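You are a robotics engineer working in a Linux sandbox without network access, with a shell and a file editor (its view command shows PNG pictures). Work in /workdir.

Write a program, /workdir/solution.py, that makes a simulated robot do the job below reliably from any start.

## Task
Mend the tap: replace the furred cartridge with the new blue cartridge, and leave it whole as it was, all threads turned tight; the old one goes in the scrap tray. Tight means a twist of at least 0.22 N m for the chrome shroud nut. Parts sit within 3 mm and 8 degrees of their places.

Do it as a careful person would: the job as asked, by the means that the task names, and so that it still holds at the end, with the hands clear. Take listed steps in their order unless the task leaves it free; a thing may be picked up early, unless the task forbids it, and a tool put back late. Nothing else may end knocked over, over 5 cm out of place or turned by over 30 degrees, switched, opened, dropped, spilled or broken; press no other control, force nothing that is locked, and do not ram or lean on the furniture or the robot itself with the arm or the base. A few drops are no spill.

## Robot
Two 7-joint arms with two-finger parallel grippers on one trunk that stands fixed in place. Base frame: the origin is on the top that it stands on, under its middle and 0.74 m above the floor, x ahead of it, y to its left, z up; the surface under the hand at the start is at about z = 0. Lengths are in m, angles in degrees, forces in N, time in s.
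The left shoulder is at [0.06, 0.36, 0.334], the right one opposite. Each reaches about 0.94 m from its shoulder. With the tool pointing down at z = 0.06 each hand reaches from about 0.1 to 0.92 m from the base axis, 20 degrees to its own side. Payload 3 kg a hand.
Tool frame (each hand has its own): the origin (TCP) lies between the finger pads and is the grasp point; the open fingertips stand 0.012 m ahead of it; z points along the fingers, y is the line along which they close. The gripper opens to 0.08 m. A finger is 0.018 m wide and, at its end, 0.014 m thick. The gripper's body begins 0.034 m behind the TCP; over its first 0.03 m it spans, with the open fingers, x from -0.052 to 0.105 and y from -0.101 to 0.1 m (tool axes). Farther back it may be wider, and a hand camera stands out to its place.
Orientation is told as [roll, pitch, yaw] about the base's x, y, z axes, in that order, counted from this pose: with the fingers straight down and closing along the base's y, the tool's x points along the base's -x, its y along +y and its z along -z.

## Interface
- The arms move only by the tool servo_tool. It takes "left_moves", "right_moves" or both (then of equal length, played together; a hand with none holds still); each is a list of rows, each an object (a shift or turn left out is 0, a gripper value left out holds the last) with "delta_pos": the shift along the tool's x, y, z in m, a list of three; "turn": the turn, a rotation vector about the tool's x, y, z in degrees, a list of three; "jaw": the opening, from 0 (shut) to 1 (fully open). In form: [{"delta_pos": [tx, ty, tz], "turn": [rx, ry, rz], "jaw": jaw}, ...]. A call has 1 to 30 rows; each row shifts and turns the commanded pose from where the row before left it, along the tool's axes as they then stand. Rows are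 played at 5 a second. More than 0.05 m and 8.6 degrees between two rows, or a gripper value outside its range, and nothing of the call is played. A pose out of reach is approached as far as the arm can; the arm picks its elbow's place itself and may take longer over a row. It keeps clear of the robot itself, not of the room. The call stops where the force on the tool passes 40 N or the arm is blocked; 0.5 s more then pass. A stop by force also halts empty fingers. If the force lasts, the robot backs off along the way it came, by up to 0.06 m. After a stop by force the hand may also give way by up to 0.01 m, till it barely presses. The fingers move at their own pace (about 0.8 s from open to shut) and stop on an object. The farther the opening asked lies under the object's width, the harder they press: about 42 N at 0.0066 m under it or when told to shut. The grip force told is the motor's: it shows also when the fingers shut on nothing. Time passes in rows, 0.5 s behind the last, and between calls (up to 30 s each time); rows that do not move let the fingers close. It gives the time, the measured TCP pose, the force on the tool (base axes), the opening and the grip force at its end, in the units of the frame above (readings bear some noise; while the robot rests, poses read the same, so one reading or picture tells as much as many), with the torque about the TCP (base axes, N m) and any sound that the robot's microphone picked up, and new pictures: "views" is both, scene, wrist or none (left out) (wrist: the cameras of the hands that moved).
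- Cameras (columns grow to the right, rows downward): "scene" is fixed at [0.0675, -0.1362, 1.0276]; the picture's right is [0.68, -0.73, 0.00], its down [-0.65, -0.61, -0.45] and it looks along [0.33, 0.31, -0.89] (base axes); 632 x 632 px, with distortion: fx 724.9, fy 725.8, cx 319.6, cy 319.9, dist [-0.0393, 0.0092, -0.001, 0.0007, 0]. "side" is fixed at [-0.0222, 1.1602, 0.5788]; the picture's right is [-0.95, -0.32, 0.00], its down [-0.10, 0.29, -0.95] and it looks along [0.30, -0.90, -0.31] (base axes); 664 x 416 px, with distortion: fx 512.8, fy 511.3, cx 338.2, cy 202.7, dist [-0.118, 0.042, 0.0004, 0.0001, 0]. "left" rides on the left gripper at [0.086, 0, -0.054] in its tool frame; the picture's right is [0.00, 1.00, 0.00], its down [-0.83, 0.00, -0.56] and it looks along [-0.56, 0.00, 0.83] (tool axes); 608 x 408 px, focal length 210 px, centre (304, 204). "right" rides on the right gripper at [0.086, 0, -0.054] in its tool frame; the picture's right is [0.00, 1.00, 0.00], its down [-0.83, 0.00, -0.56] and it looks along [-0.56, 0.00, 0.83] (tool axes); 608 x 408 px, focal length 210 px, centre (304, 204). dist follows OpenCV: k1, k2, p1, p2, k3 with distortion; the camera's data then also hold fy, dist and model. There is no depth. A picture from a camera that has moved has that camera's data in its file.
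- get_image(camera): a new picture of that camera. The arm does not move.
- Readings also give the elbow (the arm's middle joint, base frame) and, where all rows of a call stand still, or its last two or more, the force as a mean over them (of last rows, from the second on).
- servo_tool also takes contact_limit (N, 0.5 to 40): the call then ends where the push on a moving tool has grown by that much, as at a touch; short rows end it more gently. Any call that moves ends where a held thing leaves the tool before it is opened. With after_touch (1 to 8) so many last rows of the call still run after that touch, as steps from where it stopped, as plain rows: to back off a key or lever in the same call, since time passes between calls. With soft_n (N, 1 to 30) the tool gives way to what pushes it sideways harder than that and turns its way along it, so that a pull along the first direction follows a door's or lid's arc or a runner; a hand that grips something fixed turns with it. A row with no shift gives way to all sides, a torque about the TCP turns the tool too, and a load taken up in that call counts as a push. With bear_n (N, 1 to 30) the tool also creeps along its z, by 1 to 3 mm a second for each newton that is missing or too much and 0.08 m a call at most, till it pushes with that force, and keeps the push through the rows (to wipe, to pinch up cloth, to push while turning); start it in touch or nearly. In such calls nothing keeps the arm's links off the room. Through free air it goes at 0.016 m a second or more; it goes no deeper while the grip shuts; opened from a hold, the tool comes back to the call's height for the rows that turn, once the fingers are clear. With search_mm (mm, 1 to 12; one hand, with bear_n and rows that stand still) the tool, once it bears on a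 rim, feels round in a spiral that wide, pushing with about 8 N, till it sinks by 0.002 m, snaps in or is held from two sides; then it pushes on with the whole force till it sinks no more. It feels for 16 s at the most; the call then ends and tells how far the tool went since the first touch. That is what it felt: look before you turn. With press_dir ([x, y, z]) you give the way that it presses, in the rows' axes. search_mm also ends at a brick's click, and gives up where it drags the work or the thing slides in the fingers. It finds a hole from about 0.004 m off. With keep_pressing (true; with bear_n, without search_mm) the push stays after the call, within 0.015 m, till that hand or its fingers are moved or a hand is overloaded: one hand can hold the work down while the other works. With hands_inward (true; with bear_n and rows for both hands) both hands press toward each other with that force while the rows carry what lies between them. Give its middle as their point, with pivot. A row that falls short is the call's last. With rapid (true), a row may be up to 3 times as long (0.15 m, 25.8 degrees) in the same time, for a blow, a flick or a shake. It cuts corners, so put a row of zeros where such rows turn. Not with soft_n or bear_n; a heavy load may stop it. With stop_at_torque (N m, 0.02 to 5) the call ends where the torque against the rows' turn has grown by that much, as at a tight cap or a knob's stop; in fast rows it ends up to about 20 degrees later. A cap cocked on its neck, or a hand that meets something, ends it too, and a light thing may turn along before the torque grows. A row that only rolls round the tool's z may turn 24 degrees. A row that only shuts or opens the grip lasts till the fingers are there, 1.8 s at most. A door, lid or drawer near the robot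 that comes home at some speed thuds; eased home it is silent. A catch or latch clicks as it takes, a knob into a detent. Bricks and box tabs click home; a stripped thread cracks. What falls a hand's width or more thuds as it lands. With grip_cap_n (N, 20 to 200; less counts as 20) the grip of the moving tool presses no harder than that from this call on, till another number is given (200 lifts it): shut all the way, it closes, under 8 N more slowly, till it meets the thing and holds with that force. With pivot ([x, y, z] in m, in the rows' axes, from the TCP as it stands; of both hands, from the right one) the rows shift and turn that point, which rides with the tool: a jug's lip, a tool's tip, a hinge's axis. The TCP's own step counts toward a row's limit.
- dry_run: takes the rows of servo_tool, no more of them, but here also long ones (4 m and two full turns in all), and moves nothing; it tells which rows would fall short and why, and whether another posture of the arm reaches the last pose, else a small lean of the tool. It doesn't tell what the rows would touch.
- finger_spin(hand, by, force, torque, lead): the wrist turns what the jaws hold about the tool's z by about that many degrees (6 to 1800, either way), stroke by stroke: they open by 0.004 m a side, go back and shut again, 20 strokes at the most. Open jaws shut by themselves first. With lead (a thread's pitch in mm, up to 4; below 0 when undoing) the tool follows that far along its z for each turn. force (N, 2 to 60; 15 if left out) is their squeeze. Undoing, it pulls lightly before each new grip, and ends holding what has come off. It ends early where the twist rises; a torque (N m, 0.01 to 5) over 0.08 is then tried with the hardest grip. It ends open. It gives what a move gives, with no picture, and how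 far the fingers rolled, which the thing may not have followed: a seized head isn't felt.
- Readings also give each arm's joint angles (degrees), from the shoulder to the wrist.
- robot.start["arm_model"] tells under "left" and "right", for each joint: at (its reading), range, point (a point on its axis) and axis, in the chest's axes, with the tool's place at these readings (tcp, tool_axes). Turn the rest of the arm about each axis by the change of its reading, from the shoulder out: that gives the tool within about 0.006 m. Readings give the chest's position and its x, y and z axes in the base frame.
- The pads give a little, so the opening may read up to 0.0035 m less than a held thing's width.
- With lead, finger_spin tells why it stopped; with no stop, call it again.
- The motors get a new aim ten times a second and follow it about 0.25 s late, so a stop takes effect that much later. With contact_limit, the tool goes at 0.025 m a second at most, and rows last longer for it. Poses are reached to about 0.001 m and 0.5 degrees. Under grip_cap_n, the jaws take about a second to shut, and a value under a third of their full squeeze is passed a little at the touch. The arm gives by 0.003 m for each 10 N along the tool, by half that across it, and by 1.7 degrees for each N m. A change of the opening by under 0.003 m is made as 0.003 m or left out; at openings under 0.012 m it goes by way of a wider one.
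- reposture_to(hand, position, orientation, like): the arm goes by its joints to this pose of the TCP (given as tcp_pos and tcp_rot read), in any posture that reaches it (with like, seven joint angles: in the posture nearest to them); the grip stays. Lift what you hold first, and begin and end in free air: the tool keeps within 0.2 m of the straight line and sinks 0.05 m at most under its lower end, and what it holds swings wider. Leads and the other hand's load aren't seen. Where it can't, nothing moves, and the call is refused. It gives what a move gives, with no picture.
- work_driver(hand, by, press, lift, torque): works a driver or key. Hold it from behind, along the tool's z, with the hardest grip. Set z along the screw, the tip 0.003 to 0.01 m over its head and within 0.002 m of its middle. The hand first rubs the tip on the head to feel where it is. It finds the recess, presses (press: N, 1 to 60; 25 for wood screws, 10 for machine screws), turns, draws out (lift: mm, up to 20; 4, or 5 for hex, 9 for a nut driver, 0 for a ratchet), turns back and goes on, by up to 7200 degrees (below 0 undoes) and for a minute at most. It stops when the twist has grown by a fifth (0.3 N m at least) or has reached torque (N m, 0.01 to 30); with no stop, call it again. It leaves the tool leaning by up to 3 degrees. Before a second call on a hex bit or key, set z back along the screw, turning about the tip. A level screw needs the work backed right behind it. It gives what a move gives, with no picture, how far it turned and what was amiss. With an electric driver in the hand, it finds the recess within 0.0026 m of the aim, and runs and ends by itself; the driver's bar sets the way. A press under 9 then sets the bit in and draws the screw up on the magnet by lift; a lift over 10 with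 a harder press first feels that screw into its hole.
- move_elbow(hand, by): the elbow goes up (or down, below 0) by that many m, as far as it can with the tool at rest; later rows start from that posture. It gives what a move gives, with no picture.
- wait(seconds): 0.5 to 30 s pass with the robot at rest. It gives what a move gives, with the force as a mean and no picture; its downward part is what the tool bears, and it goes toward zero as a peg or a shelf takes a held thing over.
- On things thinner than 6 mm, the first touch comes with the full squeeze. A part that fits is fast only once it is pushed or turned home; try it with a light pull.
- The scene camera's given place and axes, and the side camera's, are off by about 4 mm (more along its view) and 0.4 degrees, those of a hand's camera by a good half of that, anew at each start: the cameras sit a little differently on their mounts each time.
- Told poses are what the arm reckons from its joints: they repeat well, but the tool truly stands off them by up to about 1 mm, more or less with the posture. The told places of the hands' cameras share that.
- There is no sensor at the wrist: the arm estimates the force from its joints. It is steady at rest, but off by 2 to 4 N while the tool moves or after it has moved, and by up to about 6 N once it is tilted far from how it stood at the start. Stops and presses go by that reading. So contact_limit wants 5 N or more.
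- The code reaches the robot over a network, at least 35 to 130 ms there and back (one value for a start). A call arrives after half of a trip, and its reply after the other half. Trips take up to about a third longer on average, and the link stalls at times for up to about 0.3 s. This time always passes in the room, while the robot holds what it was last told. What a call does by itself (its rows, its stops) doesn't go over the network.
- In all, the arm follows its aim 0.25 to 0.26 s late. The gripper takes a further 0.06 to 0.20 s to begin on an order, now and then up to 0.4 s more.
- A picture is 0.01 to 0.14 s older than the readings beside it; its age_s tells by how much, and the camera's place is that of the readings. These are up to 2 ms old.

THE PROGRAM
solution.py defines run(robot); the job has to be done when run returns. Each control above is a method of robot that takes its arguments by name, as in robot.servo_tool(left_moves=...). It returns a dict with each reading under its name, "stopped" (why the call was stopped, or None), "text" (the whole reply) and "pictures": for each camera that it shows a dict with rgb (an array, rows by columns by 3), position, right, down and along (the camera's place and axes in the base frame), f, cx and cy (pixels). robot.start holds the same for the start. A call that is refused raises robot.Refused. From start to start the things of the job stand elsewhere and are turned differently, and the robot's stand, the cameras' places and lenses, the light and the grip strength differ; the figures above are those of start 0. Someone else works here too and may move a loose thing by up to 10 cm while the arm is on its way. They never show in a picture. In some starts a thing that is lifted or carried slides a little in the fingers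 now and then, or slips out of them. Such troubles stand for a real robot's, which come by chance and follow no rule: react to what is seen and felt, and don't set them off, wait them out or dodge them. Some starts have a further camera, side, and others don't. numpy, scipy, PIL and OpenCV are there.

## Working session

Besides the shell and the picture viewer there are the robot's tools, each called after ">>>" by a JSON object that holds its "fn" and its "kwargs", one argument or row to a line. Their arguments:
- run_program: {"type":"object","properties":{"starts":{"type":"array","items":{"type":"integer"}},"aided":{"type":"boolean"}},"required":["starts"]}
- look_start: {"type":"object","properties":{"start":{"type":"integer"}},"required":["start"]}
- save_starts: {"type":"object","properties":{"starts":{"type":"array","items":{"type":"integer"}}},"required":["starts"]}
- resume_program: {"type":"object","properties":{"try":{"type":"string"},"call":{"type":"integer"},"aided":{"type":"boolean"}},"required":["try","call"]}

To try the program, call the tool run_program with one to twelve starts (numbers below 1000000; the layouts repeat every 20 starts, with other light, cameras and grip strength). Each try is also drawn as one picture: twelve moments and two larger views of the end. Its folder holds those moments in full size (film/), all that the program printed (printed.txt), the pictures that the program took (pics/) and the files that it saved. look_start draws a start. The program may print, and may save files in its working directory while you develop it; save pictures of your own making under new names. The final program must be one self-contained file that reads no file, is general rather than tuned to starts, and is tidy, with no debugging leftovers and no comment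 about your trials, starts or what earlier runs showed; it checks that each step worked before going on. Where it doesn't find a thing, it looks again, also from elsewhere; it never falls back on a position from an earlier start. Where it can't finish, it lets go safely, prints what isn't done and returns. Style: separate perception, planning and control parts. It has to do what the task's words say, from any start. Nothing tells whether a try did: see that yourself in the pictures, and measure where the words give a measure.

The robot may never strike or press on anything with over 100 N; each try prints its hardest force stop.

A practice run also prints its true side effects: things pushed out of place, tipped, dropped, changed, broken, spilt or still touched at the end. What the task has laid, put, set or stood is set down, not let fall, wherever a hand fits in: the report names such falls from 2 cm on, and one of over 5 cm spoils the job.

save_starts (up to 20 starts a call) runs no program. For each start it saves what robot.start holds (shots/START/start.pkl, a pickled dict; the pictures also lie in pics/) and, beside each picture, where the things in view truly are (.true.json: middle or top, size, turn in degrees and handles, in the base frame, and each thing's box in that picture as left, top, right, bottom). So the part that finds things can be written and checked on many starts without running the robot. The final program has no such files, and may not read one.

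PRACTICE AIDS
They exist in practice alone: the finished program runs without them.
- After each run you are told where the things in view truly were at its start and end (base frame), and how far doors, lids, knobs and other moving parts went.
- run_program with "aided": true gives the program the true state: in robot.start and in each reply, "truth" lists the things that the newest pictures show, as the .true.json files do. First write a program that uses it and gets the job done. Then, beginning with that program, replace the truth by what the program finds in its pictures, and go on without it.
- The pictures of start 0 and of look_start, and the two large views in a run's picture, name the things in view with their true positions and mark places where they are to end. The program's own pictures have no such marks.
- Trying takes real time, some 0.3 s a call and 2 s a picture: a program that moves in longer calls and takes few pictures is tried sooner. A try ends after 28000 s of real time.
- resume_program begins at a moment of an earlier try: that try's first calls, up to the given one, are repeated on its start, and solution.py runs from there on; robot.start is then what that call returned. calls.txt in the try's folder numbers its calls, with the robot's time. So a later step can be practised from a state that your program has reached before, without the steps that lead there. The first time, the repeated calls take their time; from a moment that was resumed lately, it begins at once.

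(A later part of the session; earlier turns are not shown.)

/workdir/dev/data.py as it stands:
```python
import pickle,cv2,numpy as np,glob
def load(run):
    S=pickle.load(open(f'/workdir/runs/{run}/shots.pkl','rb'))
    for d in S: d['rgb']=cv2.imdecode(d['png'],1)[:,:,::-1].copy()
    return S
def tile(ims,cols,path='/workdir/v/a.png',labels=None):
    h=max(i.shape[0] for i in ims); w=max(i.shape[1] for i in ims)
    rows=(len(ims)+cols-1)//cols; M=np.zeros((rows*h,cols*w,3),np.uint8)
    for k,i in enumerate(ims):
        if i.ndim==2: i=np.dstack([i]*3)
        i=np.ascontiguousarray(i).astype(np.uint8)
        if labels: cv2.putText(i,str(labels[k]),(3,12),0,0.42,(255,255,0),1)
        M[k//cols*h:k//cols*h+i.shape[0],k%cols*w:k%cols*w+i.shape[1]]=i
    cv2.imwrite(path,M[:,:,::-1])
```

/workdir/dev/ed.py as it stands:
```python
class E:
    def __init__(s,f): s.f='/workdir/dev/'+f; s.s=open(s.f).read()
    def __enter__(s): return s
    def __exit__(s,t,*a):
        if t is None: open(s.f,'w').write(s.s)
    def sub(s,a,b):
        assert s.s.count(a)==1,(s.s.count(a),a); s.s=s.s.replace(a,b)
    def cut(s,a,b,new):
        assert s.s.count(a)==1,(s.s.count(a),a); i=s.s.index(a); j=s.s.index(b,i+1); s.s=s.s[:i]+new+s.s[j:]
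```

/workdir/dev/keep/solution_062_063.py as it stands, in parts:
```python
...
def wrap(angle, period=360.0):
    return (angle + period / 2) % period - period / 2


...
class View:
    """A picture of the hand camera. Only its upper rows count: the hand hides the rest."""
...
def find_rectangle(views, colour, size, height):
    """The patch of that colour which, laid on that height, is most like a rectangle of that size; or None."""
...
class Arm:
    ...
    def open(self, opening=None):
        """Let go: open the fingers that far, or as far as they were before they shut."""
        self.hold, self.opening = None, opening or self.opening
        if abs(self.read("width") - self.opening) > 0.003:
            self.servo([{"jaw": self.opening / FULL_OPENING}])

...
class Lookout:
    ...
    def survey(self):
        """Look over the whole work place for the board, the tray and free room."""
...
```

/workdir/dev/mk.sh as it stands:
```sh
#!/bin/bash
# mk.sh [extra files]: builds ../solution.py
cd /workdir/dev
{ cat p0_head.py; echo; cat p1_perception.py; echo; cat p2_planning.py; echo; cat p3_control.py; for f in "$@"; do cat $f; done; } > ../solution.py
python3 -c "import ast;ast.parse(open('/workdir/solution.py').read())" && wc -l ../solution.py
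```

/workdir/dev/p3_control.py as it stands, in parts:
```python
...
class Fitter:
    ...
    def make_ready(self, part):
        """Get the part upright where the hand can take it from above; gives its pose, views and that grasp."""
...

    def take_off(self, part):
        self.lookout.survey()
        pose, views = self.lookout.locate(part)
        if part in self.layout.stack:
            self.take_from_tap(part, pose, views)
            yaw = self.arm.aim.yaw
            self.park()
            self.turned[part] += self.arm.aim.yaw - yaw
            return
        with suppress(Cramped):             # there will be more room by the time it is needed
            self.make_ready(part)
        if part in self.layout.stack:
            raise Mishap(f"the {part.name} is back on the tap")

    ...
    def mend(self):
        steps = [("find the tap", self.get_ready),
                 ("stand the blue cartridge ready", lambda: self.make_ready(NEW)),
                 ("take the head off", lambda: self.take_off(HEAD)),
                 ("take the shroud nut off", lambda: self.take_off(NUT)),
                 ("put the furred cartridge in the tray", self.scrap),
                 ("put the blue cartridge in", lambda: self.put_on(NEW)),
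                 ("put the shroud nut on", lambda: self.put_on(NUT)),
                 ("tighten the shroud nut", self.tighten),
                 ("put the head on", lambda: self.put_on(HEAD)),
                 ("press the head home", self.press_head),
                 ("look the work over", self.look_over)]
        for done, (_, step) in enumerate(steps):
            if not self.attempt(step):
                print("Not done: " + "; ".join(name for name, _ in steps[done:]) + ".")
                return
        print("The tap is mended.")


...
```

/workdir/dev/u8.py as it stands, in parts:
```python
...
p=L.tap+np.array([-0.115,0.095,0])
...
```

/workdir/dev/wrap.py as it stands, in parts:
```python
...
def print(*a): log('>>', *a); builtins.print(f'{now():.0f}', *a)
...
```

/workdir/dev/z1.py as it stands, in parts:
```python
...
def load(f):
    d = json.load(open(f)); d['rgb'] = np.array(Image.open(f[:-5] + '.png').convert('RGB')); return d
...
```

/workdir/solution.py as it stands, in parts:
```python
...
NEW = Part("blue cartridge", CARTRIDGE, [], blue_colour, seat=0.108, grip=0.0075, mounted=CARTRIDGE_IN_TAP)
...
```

```bash
cd /workdir/dev; cat > z2.py <<'E'
import sys, glob, pickle, cv2, numpy as np
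sys.path.insert(0, '/workdir/dev/keep')
import solution_062_063 as A, new_sol as B
np.set_printoptions(precision=1, suppress=True, linewidth=200)
def one(f):
    S = pickle.load(open(f, 'rb')); out = []
    mount = S[-1]['mount']; T = {}
    groups, cur = [], []
    for d in S:
        T.update(d['truth']); d['T'] = dict(T)
        if d['tag'].endswith('survey()'):
            if len(cur) == 3: groups.append(cur); cur = []
            cur.append(d)
        elif cur: groups.append(cur); cur = []
    for g in groups:
        for d in g: d['rgb'] = cv2.imdecode(d['png'], 1)[:, :, ::-1].copy()
        V = [B.View(d, mount) for d in g]; T = g[-1]['T']; row = []
        if 'tap parts board' not in T or 'scrap tray' not in T: continue
        for M in (A, B):
            for name, col, size, h, off in (('tap parts board', M.board_colour, M.BOARD_SIZE, M.BOARD_TOP, 90), ('scrap tray', M.tray_colour, M.TRAY_SIZE, M.TRAY_RIM - 0.004, 0)):
                r = M.find_rectangle(V, col, size, h)
                row += [np.nan] * 2 if r is None else [np.abs(r.centre - T[name]['centre'])[:2].max() * 1000, abs(M.wrap(r.yaw - T[name]['yaw'] - off, 180))]
        out.append(row)
    return out
if __name__ == '__main__':
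    from multiprocessing import Pool
    with Pool(2) as p: R = np.array(sum(p.map(one, sorted(glob.glob('/workdir/runs/05[0-8]_start*/shots.pkl'))), []))
    print(len(R), 'cols: old board mm, deg, old tray mm, deg | new board mm, deg, new tray mm, deg'); print('none', np.isnan(R).sum(0))
    for q in (50, 90, 99, 100): print(q, np.nanpercentile(R, q, axis=0))
E
time ./py z2.py
```

```text
297 cols: old board mm, deg, old tray mm, deg | new board mm, deg, new tray mm, deg
none [0 0 0 0 0 0 0 0]
50 [1.5 0.  1.5 0.  1.  0.  1.2 0. ]
90 [2.5 0.  2.5 1.1 2.  0.  2.2 1.1]
99 [ 4.   0.7 13.7  8.4  3.   0.2 10.1  6.8]
100 [ 5.5  0.7 21.  90.   3.   0.4 21.  90. ]
real	0m11.014s
user	0m20.396s
sys	0m0.885s
```

```bash
cd /workdir/dev; cat > z3.py <<'E'
from z2 import *
from data import tile
ims, labels = [], []
for f in sorted(glob.glob('/workdir/runs/05[0-8]_start*/shots.pkl')):
    R = np.array(one(f))
    if len(R) and (R[:, 6] > 4.5).any() or len(R) and (R[:, 7] > 4).any():
        print(f[14:-10]); print(R[:, [2, 3, 6, 7]].T)
E
./py z3.py
```

```text
050_start74
[[21.   1.5  3.   3.   3.   3. ]
 [90.   0.   0.   0.   0.   0. ]
 [21.   0.7  0.5  0.3  0.7  1. ]
 [90.   0.   0.   0.   0.   0. ]]
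051_start74
[[21.   3.   2.5  3.   1.   2.5]
 [90.   0.   0.   0.   0.   0. ]
 [21.   0.7  1.5  0.7  0.5  0.5]
 [90.   0.   0.   0.   0.   0. ]]
054_start94
[[3.  1.5 1.  1.  0.5 0.5 1.5 1. ]
 [0.  0.  0.  0.  0.  0.  0.  0. ]
 [9.7 2.2 1.5 1.5 1.5 1.  1.5 1. ]
 [0.  0.  0.  0.  0.  0.  0.  0. ]]
056_start139
[[19.5  1.5  1.5  1.5  1.5]
 [90.   0.   0.   0.   0. ]
 [19.5  0.7  0.7  0.7  0.7]
 [90.   0.   0.   0.   0. ]]
058_start159
[[13.5  1.5  1.5  1.5  1.5  3. ]
 [ 0.   0.   0.   0.   0.   0. ]
 [ 5.   1.   2.   1.5  1.5  0. ]
 [ 0.   0.   0.   0.   0.   0. ]]
```

```bash
cd /workdir/dev; cp keep/p3_control.py p3_control.py; ./py - <<'E'
from ed import E
with E('p3_control.py') as e:
    e.sub('''    def take_off(self, part):
''', '''    def stand_ready(self):
        self.lookout.survey()
        self.make_ready(NEW)

    def take_off(self, part):
''')
    e.sub('''lambda: self.make_ready(NEW)),''', '''self.stand_ready),''')
E
./mk.sh; diff keep/solution_062_063.py ../solution.py; awk 'length>120' ../solution.py | wc -l
```

```text
1656 ../solution.py
325a326,337
> def coloured_rectangles(view, colour, size, height):
>     """The view's patches of that colour, laid on that height, as rectangles of that size, each with its misfit."""
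>     mask = (view.coloured(colour, at_height(MAP, height)) > 0.5).astype(np.uint8)
>     mask = cv2.morphologyEx(mask, cv2.MORPH_OPEN, np.ones((3, 3)))
>     contours, _ = cv2.findContours(mask, cv2.RETR_EXTERNAL, cv2.CHAIN_APPROX_SIMPLE)
>     for contour in sorted(contours, key=cv2.contourArea, reverse=True)[:4]:
>         (i, j), sides, yaw = cv2.minAreaRect(np.ascontiguousarray(contour[..., ::-1]))
>         for found, turn in ((sides, 0), (sides[::-1], 90)):
>             yield (np.abs((np.array(found) + 1) * CELL - size).max(),
>                    Rectangle(MAP[0, 0] + CELL * np.array([i, j, 0]), yaw + turn, size))
> 
> 
327,339c339,347
<     """The patch of that colour which, laid on that height, is most like a rectangle of that size; or None."""
<     best, least = None, 0.013
<     for view in views:
<         mask = (view.coloured(colour, at_height(MAP, height)) > 0.5).astype(np.uint8)
<         mask = cv2.morphologyEx(mask, cv2.MORPH_OPEN, np.ones((3, 3)))
<         contours, _ = cv2.findContours(mask, cv2.RETR_EXTERNAL, cv2.CHAIN_APPROX_SIMPLE)
<         for contour in sorted(contours, key=cv2.contourArea, reverse=True)[:4]:
<             (i, j), sides, yaw = cv2.minAreaRect(np.ascontiguousarray(contour[..., ::-1]))
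<             for found, turn in ((sides, 0), (sides[::-1], 90)):
<                 misfit = np.abs((np.array(found) + 1) * CELL - size).max()
<                 if misfit < least:
<                     best, least = Rectangle(MAP[0, 0] + CELL * np.array([i, j, 0]), wrap(yaw + turn, 180), size), misfit
<     return best
---
>     """The patch of that colour that is most like a rectangle of that size, as a mean over the views; or None."""
>     fits = [fit for view in views for fit in coloured_rectangles(view, colour, size, height) if fit[0] < 0.013]
>     if not fits:
>         return None
>     _, best = min(fits, key=lambda fit: fit[0])
>     alike = [patch for _, patch in fits
>              if apart(patch.centre, best.centre) < 0.02 and abs(wrap(patch.yaw - best.yaw, 180)) < 10]
>     yaw = best.yaw + np.mean([wrap(patch.yaw - best.yaw, 180) for patch in alike])
>     return Rectangle(np.mean([patch.centre for patch in alike], 0), wrap(yaw, 180), size)
1486a1495,1498
>     def stand_ready(self):
>         self.lookout.survey()
>         self.make_ready(NEW)
> 
1626c1638
<                  ("stand the blue cartridge ready", lambda: self.make_ready(NEW)),
---
>                  ("stand the blue cartridge ready", self.stand_ready),
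0
```

>>> {"fn": "run_program", "kwargs": {
  "starts": [271,291,274,279,260,261,262,263,264,265]
}}

```text
start 271: the program ran to its end; ended at 715 s after 402 calls; force stops 1, the hardest at 40 N; side effects: none; picture: runs/066_start271/film.png
truly, at the start (base frame, m): blue cartridge middle [0.173, 0.065, 0.014], turned -91.0 degrees; chrome shroud nut middle [0.385, -0.03, 0.104], turned -90.0 degrees; white tap head middle [0.385, -0.03, 0.137], turned -90.0 degrees; scrap top [0.351, 0.149, 0.016], turned -178.0 degrees; pillar tap leaflet middle [0.604, 0.076, 0.133], turned -90.0 degrees; yellow t-shirt middle [0.437, -0.295, 0.022], its own corners (two of the hem, then the upper outer ends) [[0.386, -0.318, 0.003], [0.441, -0.289, 0.002], [0.469, -0.357, 0.001], [0.393, -0.18, 0.002]], the middle of its top edge [0.482, -0.26, 0.002], 22% lying open; scrap tray middle [0.351, 0.149, 0.023], turned -178.0 degrees; pillar tap body middle [0.357, -0.03, 0.057], turned -90.0 degrees; tap parts board middle [0.355, 0.065, 0.006], turned -90.0 degrees
truly, at the end (base frame, m): blue cartridge middle [0.386, -0.029, 0.108], turned -178.0 degrees; chrome shroud nut middle [0.386, -0.029, 0.104], turned -3.0 degrees; white tap head middle [0.386, -0.029, 0.137], turned -89.0 degrees; furred cartridge middle [0.351, 0.148, 0.046], turned -75.0 degrees; scrap top [0.351, 0.149, 0.016], turned -178.0 degrees; scrap tray middle [0.351, 0.149, 0.023], turned -178.0 degrees; tap parts board middle [0.355, 0.065, 0.006], turned -90.0 degrees; pillar tap body middle [0.358, -0.029, 0.057], turned -90.0 degrees; pillar tap leaflet middle [0.604, 0.076, 0.133], turned -90.0 degrees
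The shroud nut took a twist of 0.87 N m.
The tap is mended.

start 291: the program ran to its end; ended at 901 s after 500 calls; force stops 0; side effects: none; picture: runs/066_start291/film.png
truly, at the start (base frame, m): blue cartridge middle [0.173, 0.065, 0.014], turned -91.0 degrees; chrome shroud nut middle [0.385, -0.03, 0.104], turned -90.0 degrees; white tap head middle [0.385, -0.03, 0.137], turned -90.0 degrees; scrap top [0.351, 0.149, 0.016], turned -178.0 degrees; pillar tap leaflet middle [0.604, 0.076, 0.133], turned -90.0 degrees; scrap tray middle [0.351, 0.149, 0.023], turned -178.0 degrees; yellow t-shirt middle [0.437, -0.295, 0.022], its own corners (two of the hem, then the upper outer ends) [[0.386, -0.318, 0.003], [0.441, -0.289, 0.002], [0.469, -0.357, 0.001], [0.393, -0.18, 0.002]], the middle of its top edge [0.482, -0.26, 0.002], 22% lying open; pillar tap body middle [0.357, -0.03, 0.057], turned -90.0 degrees; tap parts board middle [0.355, 0.065, 0.006], turned -90.0 degrees
truly, at the end (base frame, m): blue cartridge middle [0.385, -0.03, 0.108], turned -171.0 degrees; chrome shroud nut middle [0.385, -0.03, 0.104], turned 178.0 degrees; white tap head middle [0.385, -0.03, 0.137], turned 1.0 degrees; furred cartridge middle [0.351, 0.149, 0.046], turned -75.0 degrees; scrap top [0.351, 0.149, 0.016], turned -178.0 degrees; scrap tray middle [0.351, 0.149, 0.023], turned -178.0 degrees; tap parts board middle [0.355, 0.065, 0.006], turned -90.0 degrees; pillar tap body middle [0.357, -0.03, 0.057], turned -90.0 degrees; pillar tap leaflet middle [0.604, 0.076, 0.133], turned -90.0 degrees
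The shroud nut took a twist of 1.18 N m.
Trying again: the head isn't where it was.
Trying again: the head slipped out of the fingers.
The tap is mended.

start 274: the program ran to its end; ended at 639 s after 347 calls; force stops 0; side effects: none; picture: runs/066_start274/film.png
truly, at the start (base frame, m): blue cartridge middle [0.258, 0.231, 0.042], turned -99.0 degrees; chrome shroud nut middle [0.385, 0.12, 0.104], turned -90.0 degrees; white tap head middle [0.385, 0.12, 0.137], turned -90.0 degrees; scrap top [0.415, 0.325, 0.016], turned -90.0 degrees; pillar tap leaflet middle [0.61, 0.194, 0.133], turned -93.0 degrees; scrap tray middle [0.415, 0.325, 0.023], turned -90.0 degrees; pillar tap body middle [0.357, 0.12, 0.057], turned -90.0 degrees; yellow t-shirt middle [0.437, -0.145, 0.022], its own corners (two of the hem, then the upper outer ends) [[0.386, -0.168, 0.003], [0.441, -0.139, 0.002], [0.469, -0.207, 0.001], [0.393, -0.03, 0.002]], the middle of its top edge [0.482, -0.11, 0.002], 22% lying open
truly, at the end (base frame, m): blue cartridge middle [0.385, 0.121, 0.108], turned -115.0 degrees; chrome shroud nut middle [0.385, 0.12, 0.104], turned 158.0 degrees; white tap head middle [0.385, 0.12, 0.137], turned -91.0 degrees; furred cartridge middle [0.405, 0.315, 0.046], turned -83.0 degrees; scrap top [0.415, 0.325, 0.016], turned -90.0 degrees; scrap tray middle [0.415, 0.325, 0.023], turned -90.0 degrees; tap parts board middle [0.355, 0.215, 0.006], turned -90.0 degrees; pillar tap body middle [0.357, 0.12, 0.057], turned -90.0 degrees; pillar tap leaflet middle [0.61, 0.194, 0.133], turned -93.0 degrees
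The shroud nut took a twist of 0.88 N m.
The tap is mended.

start 279: the program ran to its end; ended at 841 s after 448 calls; force stops 0; side effects: none; picture: runs/066_start279/film.png
truly, at the start (base frame, m): blue cartridge middle [0.182, 0.223, 0.042], turned -3.0 degrees; chrome shroud nut middle [0.335, 0.12, 0.104], turned -90.0 degrees; white tap head middle [0.335, 0.12, 0.137], turned -90.0 degrees; scrap top [0.365, 0.325, 0.016], turned -90.0 degrees; pillar tap leaflet middle [0.563, 0.234, 0.133], turned -87.0 degrees; pillar tap body middle [0.307, 0.12, 0.057], turned -90.0 degrees; tap parts board middle [0.305, 0.215, 0.006], turned -90.0 degrees; yellow t-shirt middle [0.387, -0.145, 0.022], its own corners (two of the hem, then the upper outer ends) [[0.337, -0.168, 0.003], [0.391, -0.139, 0.002], [0.419, -0.207, 0.001], [0.343, -0.03, 0.002]], the middle of its top edge [0.432, -0.11, 0.002], 22% lying open; scrap tray middle [0.365, 0.325, 0.023], turned -90.0 degrees
truly, at the end (base frame, m): blue cartridge middle [0.336, 0.121, 0.108], turned -43.0 degrees; chrome shroud nut middle [0.335, 0.12, 0.104], turned -169.0 degrees; white tap head middle [0.335, 0.12, 0.137], turned -89.0 degrees; furred cartridge middle [0.367, 0.327, 0.046], turned -82.0 degrees; scrap top [0.365, 0.325, 0.016], turned -90.0 degrees; scrap tray middle [0.365, 0.325, 0.023], turned -90.0 degrees; tap parts board middle [0.305, 0.215, 0.006], turned -90.0 degrees; pillar tap leaflet middle [0.563, 0.234, 0.133], turned -87.0 degrees; pillar tap body middle [0.307, 0.12, 0.057], turned -90.0 degrees
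The shroud nut took a twist of 1.15 N m.
Trying again: the head slipped out of the fingers.
The tap is mended.

start 260: the program ran to its end; ended at 719 s after 394 calls; force stops 0; side effects: none; picture: runs/066_start260/film.png
truly, at the start (base frame, m): blue cartridge middle [0.259, 0.135, 0.042], turned -175.0 degrees; chrome shroud nut middle [0.385, -0.03, 0.104], turned -90.0 degrees; white tap head middle [0.385, -0.03, 0.137], turned -90.0 degrees; scrap top [0.403, 0.132, 0.016], turned 150.0 degrees; pillar tap leaflet middle [0.613, 0.029, 0.133], turned -92.0 degrees; pillar tap body middle [0.357, -0.03, 0.057], turned -90.0 degrees; yellow t-shirt middle [0.437, -0.295, 0.022], its own corners (two of the hem, then the upper outer ends) [[0.386, -0.318, 0.003], [0.441, -0.289, 0.002], [0.469, -0.357, 0.001], [0.393, -0.18, 0.002]], the middle of its top edge [0.482, -0.26, 0.002], 22% lying open; scrap tray middle [0.403, 0.132, 0.023], turned 150.0 degrees
truly, at the end (base frame, m): blue cartridge middle [0.385, -0.029, 0.108], turned 166.0 degrees; chrome shroud nut middle [0.385, -0.029, 0.104], turned 28.0 degrees; white tap head middle [0.385, -0.029, 0.137], turned -90.0 degrees; furred cartridge middle [0.403, 0.131, 0.046], turned -87.0 degrees; scrap top [0.403, 0.132, 0.016], turned 150.0 degrees; scrap tray middle [0.403, 0.132, 0.023], turned 150.0 degrees; tap parts board middle [0.355, 0.065, 0.006], turned -90.0 degrees; pillar tap body middle [0.357, -0.029, 0.057], turned -90.0 degrees; pillar tap leaflet middle [0.613, 0.029, 0.133], turned -92.0 degrees; shortbread packet middle [0.41, 0.26, -0.145], turned -90.0 degrees; mini purple jam jar middle [0.325, 0.265, -0.161], turned -90.0 degrees; green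 tea carton middle [0.49, 0.265, -0.151], turned -90.0 degrees; gold coffee capsule middle [0.24, 0.26, -0.168], turned -90.0 degrees
Trying again: the shroud nut isn't where it was.
The shroud nut took a twist of 0.83 N m.
The tap is mended.

start 261: the program ran to its end; ended at 646 s after 347 calls; force stops 0; side effects: none; picture: runs/066_start261/film.png
truly, at the start (base frame, m): blue cartridge middle [0.305, 0.202, 0.042], turned -149.0 degrees; chrome shroud nut middle [0.385, -0.03, 0.104], turned -90.0 degrees; white tap head middle [0.385, -0.03, 0.137], turned -90.0 degrees; scrap top [0.415, 0.175, 0.016], turned -90.0 degrees; pillar tap leaflet middle [0.614, 0.073, 0.133], turned -91.0 degrees; yellow t-shirt middle [0.437, -0.295, 0.022], its own corners (two of the hem, then the upper outer ends) [[0.386, -0.318, 0.003], [0.441, -0.289, 0.002], [0.469, -0.357, 0.001], [0.393, -0.18, 0.002]], the middle of its top edge [0.482, -0.26, 0.002], 22% lying open; scrap tray middle [0.415, 0.175, 0.023], turned -90.0 degrees; pillar tap body middle [0.357, -0.03, 0.057], turned -90.0 degrees; tap parts board middle [0.355, 0.065, 0.006], turned -90.0 degrees
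truly, at the end (base frame, m): blue cartridge middle [0.386, -0.029, 0.108], turned -170.0 degrees; chrome shroud nut middle [0.386, -0.029, 0.104], turned 149.0 degrees; white tap head middle [0.386, -0.029, 0.137], turned -90.0 degrees; furred cartridge middle [0.418, 0.176, 0.046], turned -79.0 degrees; scrap top [0.415, 0.175, 0.016], turned -90.0 degrees; scrap tray middle [0.415, 0.175, 0.023], turned -90.0 degrees; pillar tap leaflet middle [0.614, 0.073, 0.133], turned -91.0 degrees; tap parts board middle [0.355, 0.065, 0.006], turned -90.0 degrees; pillar tap body middle [0.358, -0.029, 0.057], turned -90.0 degrees
The shroud nut took a twist of 0.93 N m.
The tap is mended.

start 262: the program ran to its end; ended at 613 s after 343 calls; force stops 0; side effects: none; picture: runs/066_start262/film.png
truly, at the start (base frame, m): blue cartridge middle [0.236, 0.041, 0.042], turned 125.0 degrees; chrome shroud nut middle [0.385, -0.03, 0.104], turned -90.0 degrees; white tap head middle [0.385, -0.03, 0.137], turned -90.0 degrees; scrap top [0.358, 0.155, 0.016], turned 70.0 degrees; pillar tap leaflet middle [0.614, 0.086, 0.133], turned -91.0 degrees; yellow t-shirt middle [0.437, -0.295, 0.022], its own corners (two of the hem, then the upper outer ends) [[0.386, -0.318, 0.003], [0.441, -0.289, 0.002], [0.469, -0.357, 0.001], [0.393, -0.18, 0.002]], the middle of its top edge [0.482, -0.26, 0.002], 22% lying open; pillar tap body middle [0.357, -0.03, 0.057], turned -90.0 degrees; scrap tray middle [0.358, 0.155, 0.023], turned 70.0 degrees; tap parts board middle [0.355, 0.065, 0.006], turned -90.0 degrees
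truly, at the end (base frame, m): blue cartridge middle [0.386, -0.03, 0.108], turned 104.0 degrees; chrome shroud nut middle [0.385, -0.03, 0.104], turned -6.0 degrees; white tap head middle [0.385, -0.03, 0.137], turned -89.0 degrees; furred cartridge middle [0.358, 0.155, 0.046], turned -75.0 degrees; scrap top [0.358, 0.155, 0.016], turned 70.0 degrees; scrap tray middle [0.358, 0.155, 0.023], turned 70.0 degrees; tap parts board middle [0.355, 0.065, 0.006], turned -90.0 degrees; pillar tap body middle [0.357, -0.03, 0.057], turned -90.0 degrees; pillar tap leaflet middle [0.614, 0.086, 0.133], turned -91.0 degrees
The shroud nut took a twist of 1.19 N m.
The tap is mended.

start 263: the program ran to its end; ended at 631 s after 345 calls; force stops 0; side effects: none; picture: runs/066_start263/film.png
truly, at the start (base frame, m): blue cartridge middle [0.234, 0.164, 0.042], turned 159.0 degrees; chrome shroud nut middle [0.385, -0.03, 0.104], turned -90.0 degrees; white tap head middle [0.385, -0.03, 0.137], turned -90.0 degrees; scrap top [0.415, 0.175, 0.016], turned -90.0 degrees; pillar tap leaflet middle [0.608, 0.023, 0.133], turned -88.0 degrees; yellow t-shirt middle [0.437, -0.295, 0.022], its own corners (two of the hem, then the upper outer ends) [[0.386, -0.318, 0.003], [0.441, -0.289, 0.002], [0.469, -0.357, 0.001], [0.393, -0.18, 0.002]], the middle of its top edge [0.482, -0.26, 0.002], 22% lying open; pillar tap body middle [0.357, -0.03, 0.057], turned -90.0 degrees; east sash window middle [1.015, -0.05, 0.552], slid to 0.0 (shut 0.0, open 0.45)
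truly, at the end (base frame, m): blue cartridge middle [0.386, -0.029, 0.108], turned 133.0 degrees; chrome shroud nut middle [0.385, -0.03, 0.104], turned -3.0 degrees; white tap head middle [0.385, -0.03, 0.137], turned -90.0 degrees; furred cartridge middle [0.415, 0.175, 0.046], turned -79.0 degrees; scrap top [0.415, 0.175, 0.016], turned -90.0 degrees; scrap tray middle [0.415, 0.175, 0.023], turned -90.0 degrees; tap parts board middle [0.355, 0.065, 0.006], turned -90.0 degrees; pillar tap leaflet middle [0.608, 0.023, 0.133], turned -88.0 degrees; pillar tap body middle [0.358, -0.03, 0.057], turned -90.0 degrees
truly, parts that move: east sash window slides from 0 (shut) to 450 (open) mm: 0 at the start, 0 to 0 on the way, 0 at the end; radiator bleed knob turns from 0 (shut) to 180 (open) degrees: -0 at the start, -0 to -0 on the way, -0 at the end
The shroud nut took a twist of 0.99 N m.
The tap is mended.

start 264: the program ran to its end; ended at 625 s after 342 calls; force stops 0; side effects: none; picture: runs/066_start264/film.png
truly, at the start (base frame, m): blue cartridge middle [0.255, 0.096, 0.042], turned 136.0 degrees; chrome shroud nut middle [0.385, -0.03, 0.104], turned -90.0 degrees; white tap head middle [0.385, -0.03, 0.137], turned -90.0 degrees; scrap top [0.343, 0.193, 0.016], turned -168.0 degrees; yellow t-shirt middle [0.437, -0.295, 0.022], its own corners (two of the hem, then the upper outer ends) [[0.387, -0.318, 0.003], [0.441, -0.289, 0.002], [0.469, -0.357, 0.001], [0.393, -0.18, 0.002]], the middle of its top edge [0.482, -0.26, 0.002], 22% lying open; pillar tap body middle [0.357, -0.03, 0.057], turned -90.0 degrees; pillar tap leaflet middle [0.613, 0.124, 0.133], turned -90.0 degrees; tap parts board middle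 [0.355, 0.065, 0.006], turned -90.0 degrees
truly, at the end (base frame, m): blue cartridge middle [0.386, -0.029, 0.108], turned 115.0 degrees; chrome shroud nut middle [0.386, -0.029, 0.104], turned -4.0 degrees; white tap head middle [0.386, -0.029, 0.137], turned -91.0 degrees; furred cartridge middle [0.344, 0.193, 0.046], turned -82.0 degrees; scrap top [0.343, 0.193, 0.016], turned -168.0 degrees; scrap tray middle [0.343, 0.193, 0.023], turned -168.0 degrees; tap parts board middle [0.355, 0.065, 0.006], turned -90.0 degrees; pillar tap leaflet middle [0.613, 0.124, 0.133], turned -90.0 degrees; pillar tap body middle [0.358, -0.029, 0.057], turned -90.0 degrees
The shroud nut took a twist of 1.01 N m.
The tap is mended.

start 265: the program ran to its end; ended at 683 s after 427 calls; force stops 0; side effects: none; picture: runs/066_start265/film.png
truly, at the start (base frame, m): blue cartridge middle [0.231, 0.11, 0.042], turned -49.0 degrees; chrome shroud nut middle [0.385, -0.03, 0.104], turned -90.0 degrees; white tap head middle [0.385, -0.03, 0.137], turned -90.0 degrees; scrap top [0.415, 0.175, 0.016], turned -90.0 degrees; pillar tap leaflet middle [0.609, 0.112, 0.133], turned -91.0 degrees; scrap tray middle [0.415, 0.175, 0.023], turned -90.0 degrees; yellow t-shirt middle [0.437, -0.295, 0.022], its own corners (two of the hem, then the upper outer ends) [[0.386, -0.318, 0.003], [0.441, -0.289, 0.002], [0.469, -0.357, 0.001], [0.393, -0.18, 0.002]], the middle of its top edge [0.482, -0.26, 0.002], 22% lying open; pillar tap body middle [0.357, -0.03, 0.057], turned -90.0 degrees
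truly, at the end (base frame, m): blue cartridge middle [0.385, -0.03, 0.108], turned -74.0 degrees; chrome shroud nut middle [0.385, -0.03, 0.104], turned 24.0 degrees; white tap head middle [0.385, -0.03, 0.137], turned -90.0 degrees; furred cartridge middle [0.416, 0.176, 0.046], turned -79.0 degrees; scrap top [0.415, 0.175, 0.016], turned -90.0 degrees; scrap tray middle [0.415, 0.175, 0.023], turned -90.0 degrees; tap parts board middle [0.355, 0.065, 0.006], turned -90.0 degrees; pillar tap leaflet middle [0.609, 0.112, 0.133], turned -91.0 degrees; pillar tap body middle [0.357, -0.03, 0.057], turned -90.0 degrees
truly, parts that move: east sash window slides from 0 (shut) to 450 (open) mm: 0 at the start, 0 to 0 on the way, 0 at the end
The shroud nut took a twist of 1.25 N m.
The tap is mended.
```

```bash
cd /workdir; awk '$1>=335 && $1<=385 {printf "%s %s %s | ", $1,$2,$4; if (NR%6==0) print ""}' runs/066_start271/calls.txt; echo; ls runs/066_start271/film; ls runs/066_start291/pics/*.png | sort -t/ -k4 -n | tail -14 | tr '\n' ' '; cat dev/ends.py; cat dev/tz.sh
```

```text
335 599.0 servo_tool | 336 600.7 servo_tool | 
337 602.0 servo_tool | 338 605.6 servo_tool | 339 609.2 servo_tool | 340 609.3 dry_run | 341 613.3 servo_tool | 342 613.3 get_image | 
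343 613.4 dry_run | 344 619.8 servo_tool | 345 619.8 get_image | 346 621.7 servo_tool | 347 623.8 reposture_to | 348 623.9 dry_run | 
349 627.8 servo_tool | 350 627.9 get_image | 351 628.0 dry_run | 352 632.7 servo_tool | 353 632.7 get_image | 354 634.4 dry_run | 
355 635.6 servo_tool | 356 638.4 servo_tool | 357 638.4 get_image | 358 641.7 servo_tool | 359 643.3 servo_tool | 360 645.1 servo_tool | 
361 649.3 servo_tool | 362 650.2 servo_tool | 363 653.9 servo_tool | 364 654.9 servo_tool | 365 656.4 servo_tool | 366 657.5 servo_tool | 
367 662.3 servo_tool | 368 665.6 servo_tool | 369 667.4 servo_tool | 370 670.7 servo_tool | 371 671.6 servo_tool | 372 672.5 servo_tool | 
373 673.5 servo_tool | 374 674.4 servo_tool | 375 675.4 servo_tool | 376 676.3 servo_tool | 377 677.2 servo_tool | 378 678.2 servo_tool | 
379 679.3 servo_tool | 380 679.5 dry_run | 381 683.4 servo_tool | 382 683.5 get_image | 383 683.6 dry_run | 384 690.1 servo_tool | 
385 690.1 get_image | 
00_0s.png
01_30s.png
02_73s.png
03_94s.png
04_124s.png
05_159s.png
06_232s.png
07_289s.png
08_360s.png
09_448s.png
10_620s.png
11_715s.png
runs/066_start291/pics/488_right.png runs/066_start291/pics/491_right.png runs/066_start291/pics/495_right.png runs/066_start291/pics/499_right.png runs/066_start291/pics/502_right.png runs/066_start291/pics/505_right.png runs/066_start291/pics/508_right.png runs/066_start291/pics/533_right.png runs/066_start291/pics/536_right.png runs/066_start291/pics/539_right.png runs/066_start291/pics/542_right.png runs/066_start291/pics/545_right.png runs/066_start291/pics/548_right.png runs/066_start291/pics/551_right.png # ends.py run: the hand camera's large end view of every try, in one sheet
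import sys,glob
from PIL import Image, ImageDraw
F=sorted(glob.glob(f'/workdir/runs/{sys.argv[1]}_*/film.png'))
S=Image.new('RGB',(4*400,((len(F)+3)//4)*250))
for i,f in enumerate(F):
    im=Image.open(f).convert('RGB').crop((640,600,1280,1000)).resize((400,250))
    ImageDraw.Draw(im).text((18,236),f.split('/')[-2],fill=(255,0,0))
    S.paste(im,(i%4*400,i//4*250))
S.save('/workdir/v/ends_'+sys.argv[1]+'.png')
#!/bin/bash
# tz.sh run t0 t1: the twist readings while tightening
awk -v a=$2 -v b=$3 '$1>=a && $1<=b' ../runs/$1/log.txt | sed -E 's/ +/ /g' | grep "roll(\|shut_on\|wring" | sed -E 's/^ ?([0-9.]+) (roll\([-0-9]+|shut_on|wring\([-0-9.]+).* y([-0-9]+) .*Tz (.*)/\2:\3:\4/' | sed 's/roll(-2://' | tr '\n' ' '; echo
```

```bash
cd /workdir; cp solution.py dev/keep/solution_066.py; cp dev/p[0-3]_*.py dev/keep/; cat > solution.py <<'E'
def run(robot):
    s = robot.start
    print('\n'.join(x for x in s['text'].split('\n') if not x.startswith(('left_', 'chest'))))
E
python3 - <<'E'
from PIL import Image
import glob
fs = sorted(glob.glob('/workdir/runs/066_start291/pics/*_right.png'), key=lambda f: int(f.split('/')[-1].split('_')[0]))
import json, numpy as np
W = Image.new('RGB', (1280, 320))
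def crop(f):
    d = json.load(open(f[:-4] + '.json')); q = (np.array([0.385, -0.03, 0.151]) - d['position']) @ np.array([d['right'], d['down'], d['along']]).T
    u, v = q[:2] / q[2] * d['f'] + [d['cx'], d['cy']]
    return Image.open(f).convert('RGB').crop((int(u - 60), int(v - 50), int(u + 60), int(v + 70))).resize((320, 320), Image.LANCZOS)
for i, f in enumerate([fs[4], fs[6], fs[-8], fs[-7]]): W.paste(crop(f), (320 * i, 0)); print(f)
W.save('/workdir/v/head291.png')
E
```

```text
/workdir/runs/066_start291/pics/018_right.png
/workdir/runs/066_start291/pics/025_right.png
/workdir/runs/066_start291/pics/508_right.png
/workdir/runs/066_start291/pics/533_right.png
```

>>> {"fn": "resume_program", "kwargs": {
  "try": "066_start271",
  "call": 378,
  "aided": true
}}

```text
start 271: the program ran to its end; ended at 678 s after 0 calls; force stops 1, the hardest at 40 N; side effects: tp head is still touched; picture: runs/067_start271/film.png
truly, at the start (base frame, m): blue cartridge middle [0.173, 0.065, 0.014], turned -91.0 degrees; chrome shroud nut middle [0.385, -0.03, 0.104], turned -90.0 degrees; white tap head middle [0.385, -0.03, 0.137], turned -90.0 degrees; scrap top [0.351, 0.149, 0.016], turned -178.0 degrees; pillar tap leaflet middle [0.604, 0.076, 0.133], turned -90.0 degrees; yellow t-shirt middle [0.437, -0.295, 0.022], its own corners (two of the hem, then the upper outer ends) [[0.386, -0.318, 0.003], [0.441, -0.289, 0.002], [0.469, -0.357, 0.001], [0.393, -0.18, 0.002]], the middle of its top edge [0.482, -0.26, 0.002], 22% lying open; scrap tray middle [0.351, 0.149, 0.023], turned -178.0 degrees; pillar tap body middle [0.357, -0.03, 0.057], turned -90.0 degrees; tap parts board middle [0.355, 0.065, 0.006], turned -90.0 degrees
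truly, at the end (base frame, m): blue cartridge middle [0.386, -0.029, 0.108], turned -178.0 degrees; chrome shroud nut middle [0.386, -0.029, 0.104], turned -3.0 degrees; white tap head middle [0.386, -0.029, 0.137], turned -89.0 degrees; furred cartridge middle [0.351, 0.148, 0.046], turned -75.0 degrees; scrap top [0.351, 0.149, 0.016], turned -178.0 degrees; pillar tap body middle [0.358, -0.029, 0.057], turned -90.0 degrees; tap parts board middle [0.355, 0.065, 0.006], turned -90.0 degrees; scrap tray middle [0.351, 0.149, 0.023], turned -178.0 degrees; pillar tap leaflet middle [0.604, 0.076, 0.133], turned -90.0 degrees; yellow t-shirt middle [0.437, -0.295, 0.022], its own corners (two of the hem, then the upper outer ends) [[0.386, -0.318, 0.003], [0.441, -0.289, 0.002], [0.469, -0.357, 0.001], [0.393, -0.18, 0.002]], the middle of its top edge [0.482, -0.26, 0.002], 22% lying open
t: 678.2
right_tcp_pos: [0.3858, -0.03, 0.1624]
right_tcp_rot: [0.0, 0.0, 90.4]
right_contact_force: [-6.3, -7.9, 27.1]
right_wrist_torque: [-0.14, 0.32, -0.08]
right_width: 0.0197
right_gripper_force: 0.2
right_joint angles: [32.1, 2.8, 13.2, 144.2, -1.1, 33.1, -44.2]
right_elbow: [0.1311, -0.293, 0.6461]
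right joints allow a turn about the tool's z of: [160.0, -160.0]
heard: snap
stops so far: 1, the hardest at 40 N
```

```bash
cd /workdir/dev; ./mk.sh; cmp ../solution.py keep/solution_066.py && echo same
```

```text
1656 ../solution.py
same
```

View /workdir/v/head291.png

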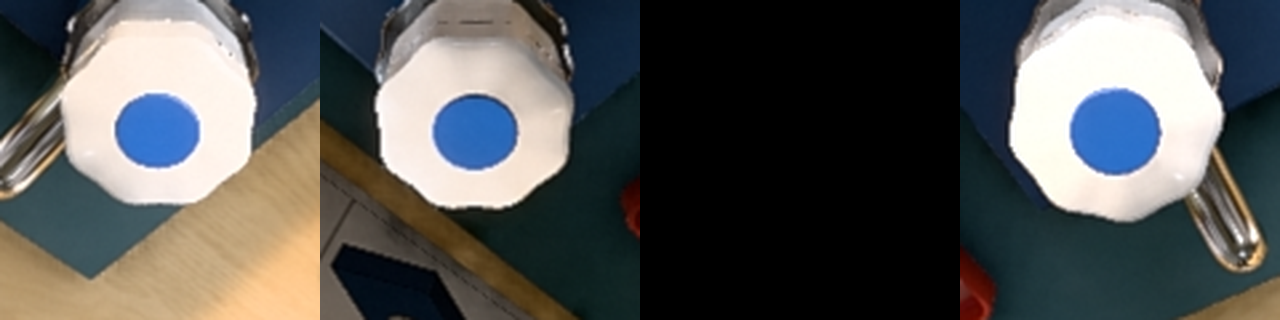

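```bash
cd /workdir; python3 - <<'E'
for run in ('066_start271',):
    L = [l.split() for l in open(f'runs/{run}/calls.txt')]
    t0 = 0; out = []
    for l in L:
        t = float(l[1]); k = {'servo_tool': 's', 'dry_run': 'd', 'get_image': 'I', 'reposture_to': 'R'}[l[3]]
        out.append((f'[{l[0]}@{t:.0f}]' if int(l[0]) % 10 == 0 else '') + (k + f'{t - t0:.1f}' if k in 'sR' else k)); t0 = t
    print(' '.join(out))
E
grep -h "force on the tool passed\|passes 40\|stops so far\|passed" runs/05*/log.txt | cut -c1-220 | head -20
```

```text
s1.4 s5.1 R1.7 d s4.4 I d s4.1 I [10@17]d s4.0 I d s3.3 I d s4.2 I d [20@34]s4.0 I d s4.2 I d s3.4 I d s4.2 [30@46]I d s3.9 I d s2.9 I d s4.7 I [40@59]d s4.9 I d s1.9 I d s4.9 I d [50@78]s5.0 I d s3.1 I d s4.9 I d s4.9 [60@94]I s3.9 R1.8 d s3.4 I d s4.8 I d [70@111]s1.1 s2.0 I s3.3 s1.6 s1.6 s4.8 s3.0 s1.2 s1.5 [80@130]I d s3.4 I d s4.9 I d s4.0 I [90@148]s3.5 s1.2 s1.5 s5.0 s2.9 s0.9 s1.5 I d s2.8 [100@164]I d s4.7 I d d s3.3 I d s4.1 [110@179]I d s4.1 I d s3.2 I d s6.4 I [120@194]s1.0 s4.1 s3.3 s1.4 s3.2 d s4.2 s3.2 s0.9 s1.3 [130@216]I d s3.8 I d s4.0 I d s4.0 I [140@229]d s3.2 I d s6.6 I s1.0 s2.0 s3.2 s1.6 [150@249]s2.4 s0.9 s1.6 s2.3 s0.9 s1.7 s2.3 s1.0 s1.5 s2.8 [160@265]s1.0 s1.6 s2.4 s0.9 s1.6 s2.3 s0.9 s1.7 s2.3 s1.0 [170@282]s1.9 s2.4 s0.9 s1.7 s2.3 s0.9 s1.4 s2.6 s0.9 s1.6 [180@299]s2.5 s0.9 s1.6 s2.3 s0.9 s1.7 s2.4 s1.0 s4.7 d [190@319]s4.2 s3.0 s1.0 s1.3 I d s4.3 s1.0 I d [200@334]s4.2 I d s4.0 I R2.9 d s3.3 I d [210@348]s3.2 I d s6.6 I s1.2 s4.2 s3.4 s1.1 s3.7 [220@369]d s3.4 s3.1 s1.1 s1.3 I d s2.9 I d [230@384]s3.2 I d s6.6 I d s2.9 I d s4.8 [240@399]I d s3.5 I s3.5 s1.1 s1.8 s3.6 s4.4 s1.0 [250@422]s1.7 s1.2 s2.0 s3.3 d s4.0 I d s6.4 I [260@439]d s3.7 I d s4.9 I d s1.3 s2.2 I [270@456]s3.3 s1.6 s1.5 s4.6 s5.9 s1.4 s1.4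 s1.7 s1.3 s2.0 [280@481]s2.9 s0.9 d s3.9 I d s6.5 I s1.2 s6.4 [290@501]s0.9 s3.4 s1.6 s6.6 s1.5 s2.4 s0.9 s1.4 s6.6 s1.4 [300@529]s2.5 s0.9 s1.7 s10.1 s1.4 s2.3 s0.9 s1.5 s6.5 s1.4 [310@559]s2.5 s0.9 s1.7 s6.5 s1.6 s2.3 s1.0 s1.6 s6.6 s1.5 [320@585]s2.6 s0.9 s1.6 s1.1 s0.7 s0.8 s0.7 s1.2 s0.7 s0.9 [330@595]s1.5 s0.8 s0.8 s0.7 s0.7 s1.0 s1.7 s1.3 s3.6 s3.6 [340@609]d s4.0 I d s6.4 I s1.9 R2.1 d s3.9 [350@628]I d s4.7 I d s1.2 s2.8 I s3.3 s1.6 [360@645]s1.8 s4.2 s0.9 s3.7 s1.0 s1.5 s1.1 s4.8 s3.3 s1.8 [370@671]s3.3 s0.9 s0.9 s1.0 s0.9 s1.0 s0.9 s0.9 s1.0 s1.1 [380@680]d s3.9 I d s6.5 I d s3.1 I d [390@698]s3.9 I d s3.9 s1.0 I d s3.6 I d [400@712]s5.0 I s2.9
```

```bash
cd /workdir; cat > solution.py <<'E'
def run(robot):
    s = robot.start
    print('\n'.join(x for x in s['text'].split('\n') if not x.startswith(('left_', 'chest'))))
E
```

```text
(no output)
```

>>> {"fn": "resume_program", "kwargs": {
  "try": "066_start271",
  "call": 304,
  "aided": true
}}

```text
start 271: the program ran to its end; ended at 543 s after 0 calls; force stops 1, the hardest at 40 N; side effects: none; picture: runs/068_start271/film.png
truly, at the start (base frame, m): blue cartridge middle [0.173, 0.065, 0.014], turned -91.0 degrees; chrome shroud nut middle [0.385, -0.03, 0.104], turned -90.0 degrees; white tap head middle [0.385, -0.03, 0.137], turned -90.0 degrees; scrap top [0.351, 0.149, 0.016], turned -178.0 degrees; pillar tap leaflet middle [0.604, 0.076, 0.133], turned -90.0 degrees; yellow t-shirt middle [0.437, -0.295, 0.022], its own corners (two of the hem, then the upper outer ends) [[0.386, -0.318, 0.003], [0.441, -0.289, 0.002], [0.469, -0.357, 0.001], [0.393, -0.18, 0.002]], the middle of its top edge [0.482, -0.26, 0.002], 22% lying open; scrap tray middle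 [0.351, 0.149, 0.023], turned -178.0 degrees; pillar tap body middle [0.357, -0.03, 0.057], turned -90.0 degrees; tap parts board middle [0.355, 0.065, 0.006], turned -90.0 degrees
truly, at the end (base frame, m): blue cartridge middle [0.385, -0.029, 0.108], turned -178.0 degrees; chrome shroud nut middle [0.385, -0.029, 0.107], turned -166.0 degrees; white tap head middle [0.187, 0.05, 0.015], turned -150.0 degrees; furred cartridge middle [0.351, 0.148, 0.046], turned -75.0 degrees; scrap top [0.351, 0.149, 0.016], turned -178.0 degrees; pillar tap body middle [0.357, -0.029, 0.057], turned -90.0 degrees; tap parts board middle [0.355, 0.065, 0.006], turned -90.0 degrees; scrap tray middle [0.351, 0.149, 0.023], turned -178.0 degrees; pillar tap leaflet middle [0.604, 0.076, 0.133], turned -90.0 degrees; yellow t-shirt middle [0.437, -0.295, 0.022], its own corners (two of the hem, then the upper outer ends) [[0.386, -0.318, 0.003], [0.441, -0.289, 0.002], [0.469, -0.357, 0.001], [0.393, -0.18, 0.002]], the middle of its top edge [0.482, -0.26, 0.002], 22% lying open
t: 543.5
right_tcp_pos: [0.3849, -0.0296, 0.1146]
right_tcp_rot: [-0.3, -0.1, -0.7]
right_contact_force: [-0.1, -1.0, 0.5]
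right_mean force: [0.01, -1.17, 0.51]
right_wrist_torque: [0.18, 0.13, -0.03]
right_width: 0.0672
right_gripper_force: 0.0
right_joint angles: [30.5, 10.0, 14.2, 144.5, -6.1, 26.1, 50.7]
right_elbow: [0.165, -0.2749, 0.6311]
right joints allow a turn about the tool's z of: [70.0, -300.0]
stops so far: 1, the hardest at 40 N
```

```bash
cd /workdir/dev; ./mk.sh
```

```text
1656 ../solution.py
```

```bash
cd /workdir; cat > solution.py <<'E'
def run(robot):
    s = robot.start
    print('\n'.join(x for x in s['text'].split('\n') if not x.startswith(('left_', 'chest'))))
E
grep -n "note" runs/05[3468]_*/log.txt | grep -v "heard: \(pop\|snap\|thud\|click\)'\]\|left the tool\|torque against" | cut -c1-260 | awk -F'note' '{print $2}' | sed -E 's/\[[-0-9. ]+\]//; s/[0-9.]+/N/g' | sort | uniq -c | sort -rn | head -20
```

```text
     70   ['stopped in row N (right hand): the torque grew by the amount asked; the commanded pose is now the measured one']
     21   ['right hand out of reach, approached as far as the arm can: row N (row N: the arm would meet the other arm; short by N m and N']
      8   ['right hand out of reach, approached as far as the arm can: row N (row N: the arm is stretched; short by N m and N degrees)']
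      5   ['the right tool went since the first touch: [-N, -N, -N]', 'stopped in row N (right hand): it sank and bears again, or is held from two sides; the commanded pose is now the measured
      4   ['the right tool went since the first touch: [-N, -N, -N]', 'stopped in row N (right hand): it sank and bears again, or is held from two sides; the commanded pose is now the measur
      3   ['the right tool went since the first touch: [-N, -N, -N]', 'stopped in row N (right hand): it sank and bears again, or is held from two sides; the commanded pose is now the measure
      2   ['the right tool went since the first touch: [-N, -N, N]', 'stopped in row N (right hand): it sank and bears again, or is held from two sides; the commanded pose is now the measured
      1   ['the right tool went since the first touch: [N, -N, N]', 'stopped in row N (right hand): it sank and bears again, or is held from two sides; the commanded pose is now the measured one'
      1   ['the right tool went since the first touch: [N, -N, N]', 'stopped in row N (right hand): it sank and bears again, or is held from two sides; the commanded pose is now the measured 
      1   ['the right tool went since the first touch: [N, -N, -N]', 'stopped in row N (right hand): it sank and bears again, or is held from two sides; the commanded pose is now the measured on
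      1   ['the right tool went since the first touch: [-N, -N, N]', 'stopped in row N (right hand): it sank and bears again, or is held from two sides; the commanded pose is now the measured on
      1   ['the right tool went since the first touch: [-N, -N, N]', 'stopped in row N (right hand): it sank and bears again, or is held from two sides; the commanded pose is now the measure
      1   ['the right tool went since the first touch: [-N, -N, -N]', 'stopped in row N (right hand): it sank and bears again, or is held from two sides; the commanded pose is now the measured 
```

>>> {"fn": "resume_program", "kwargs": {
  "try": "066_start271",
  "call": 303,
  "aided": true
}}

```text
start 271: the program ran to its end; ended at 542 s after 0 calls; force stops 1, the hardest at 40 N; side effects: tp nut is still touched; picture: runs/069_start271/film.png
truly, at the start (base frame, m): blue cartridge middle [0.173, 0.065, 0.014], turned -91.0 degrees; chrome shroud nut middle [0.385, -0.03, 0.104], turned -90.0 degrees; white tap head middle [0.385, -0.03, 0.137], turned -90.0 degrees; scrap top [0.351, 0.149, 0.016], turned -178.0 degrees; pillar tap leaflet middle [0.604, 0.076, 0.133], turned -90.0 degrees; yellow t-shirt middle [0.437, -0.295, 0.022], its own corners (two of the hem, then the upper outer ends) [[0.386, -0.318, 0.003], [0.441, -0.289, 0.002], [0.469, -0.357, 0.001], [0.393, -0.18, 0.002]], the middle of its top edge [0.482, -0.26, 0.002], 22% lying open; scrap tray middle [0.351, 0.149, 0.023], turned -178.0 degrees; pillar tap body middle [0.357, -0.03, 0.057], turned -90.0 degrees; tap parts board middle [0.355, 0.065, 0.006], turned -90.0 degrees
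truly, at the end (base frame, m): blue cartridge middle [0.385, -0.029, 0.108], turned -178.0 degrees; chrome shroud nut middle [0.385, -0.029, 0.107], turned -166.0 degrees; white tap head middle [0.187, 0.05, 0.015], turned -150.0 degrees; furred cartridge middle [0.351, 0.148, 0.046], turned -75.0 degrees; scrap top [0.351, 0.149, 0.016], turned -178.0 degrees; pillar tap body middle [0.357, -0.029, 0.057], turned -90.0 degrees; tap parts board middle [0.355, 0.065, 0.006], turned -90.0 degrees; scrap tray middle [0.351, 0.149, 0.023], turned -178.0 degrees; pillar tap leaflet middle [0.604, 0.076, 0.133], turned -90.0 degrees; yellow t-shirt middle [0.437, -0.295, 0.022], its own corners (two of the hem, then the upper outer ends) [[0.386, -0.318, 0.003], [0.441, -0.289, 0.002], [0.469, -0.357, 0.001], [0.393, -0.18, 0.002]], the middle of its top edge [0.482, -0.26, 0.002], 22% lying open
t: 542.1
right_tcp_pos: [0.3849, -0.0298, 0.1147]
right_tcp_rot: [-0.3, -0.1, -0.6]
right_contact_force: [-0.4, -2.6, 4.9]
right_wrist_torque: [-0.09, 0.0, -0.02]
right_width: 0.0483
right_gripper_force: 42.2
right_joint angles: [30.5, 10.0, 14.2, 144.5, -6.1, 26.1, 50.5]
right_elbow: [0.1651, -0.275, 0.6311]
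right joints allow a turn about the tool's z of: [70.0, -300.0]
stops so far: 1, the hardest at 40 N
```

```bash
cd /workdir/dev; ./mk.sh
```

```text
1656 ../solution.py
```

```bash
cd /workdir; cat > solution.py <<'E'
def run(robot):
    s = robot.start
    print('\n'.join(x for x in s['text'].split('\n') if not x.startswith(('left_', 'chest'))))
E
```

```text
(no output)
```

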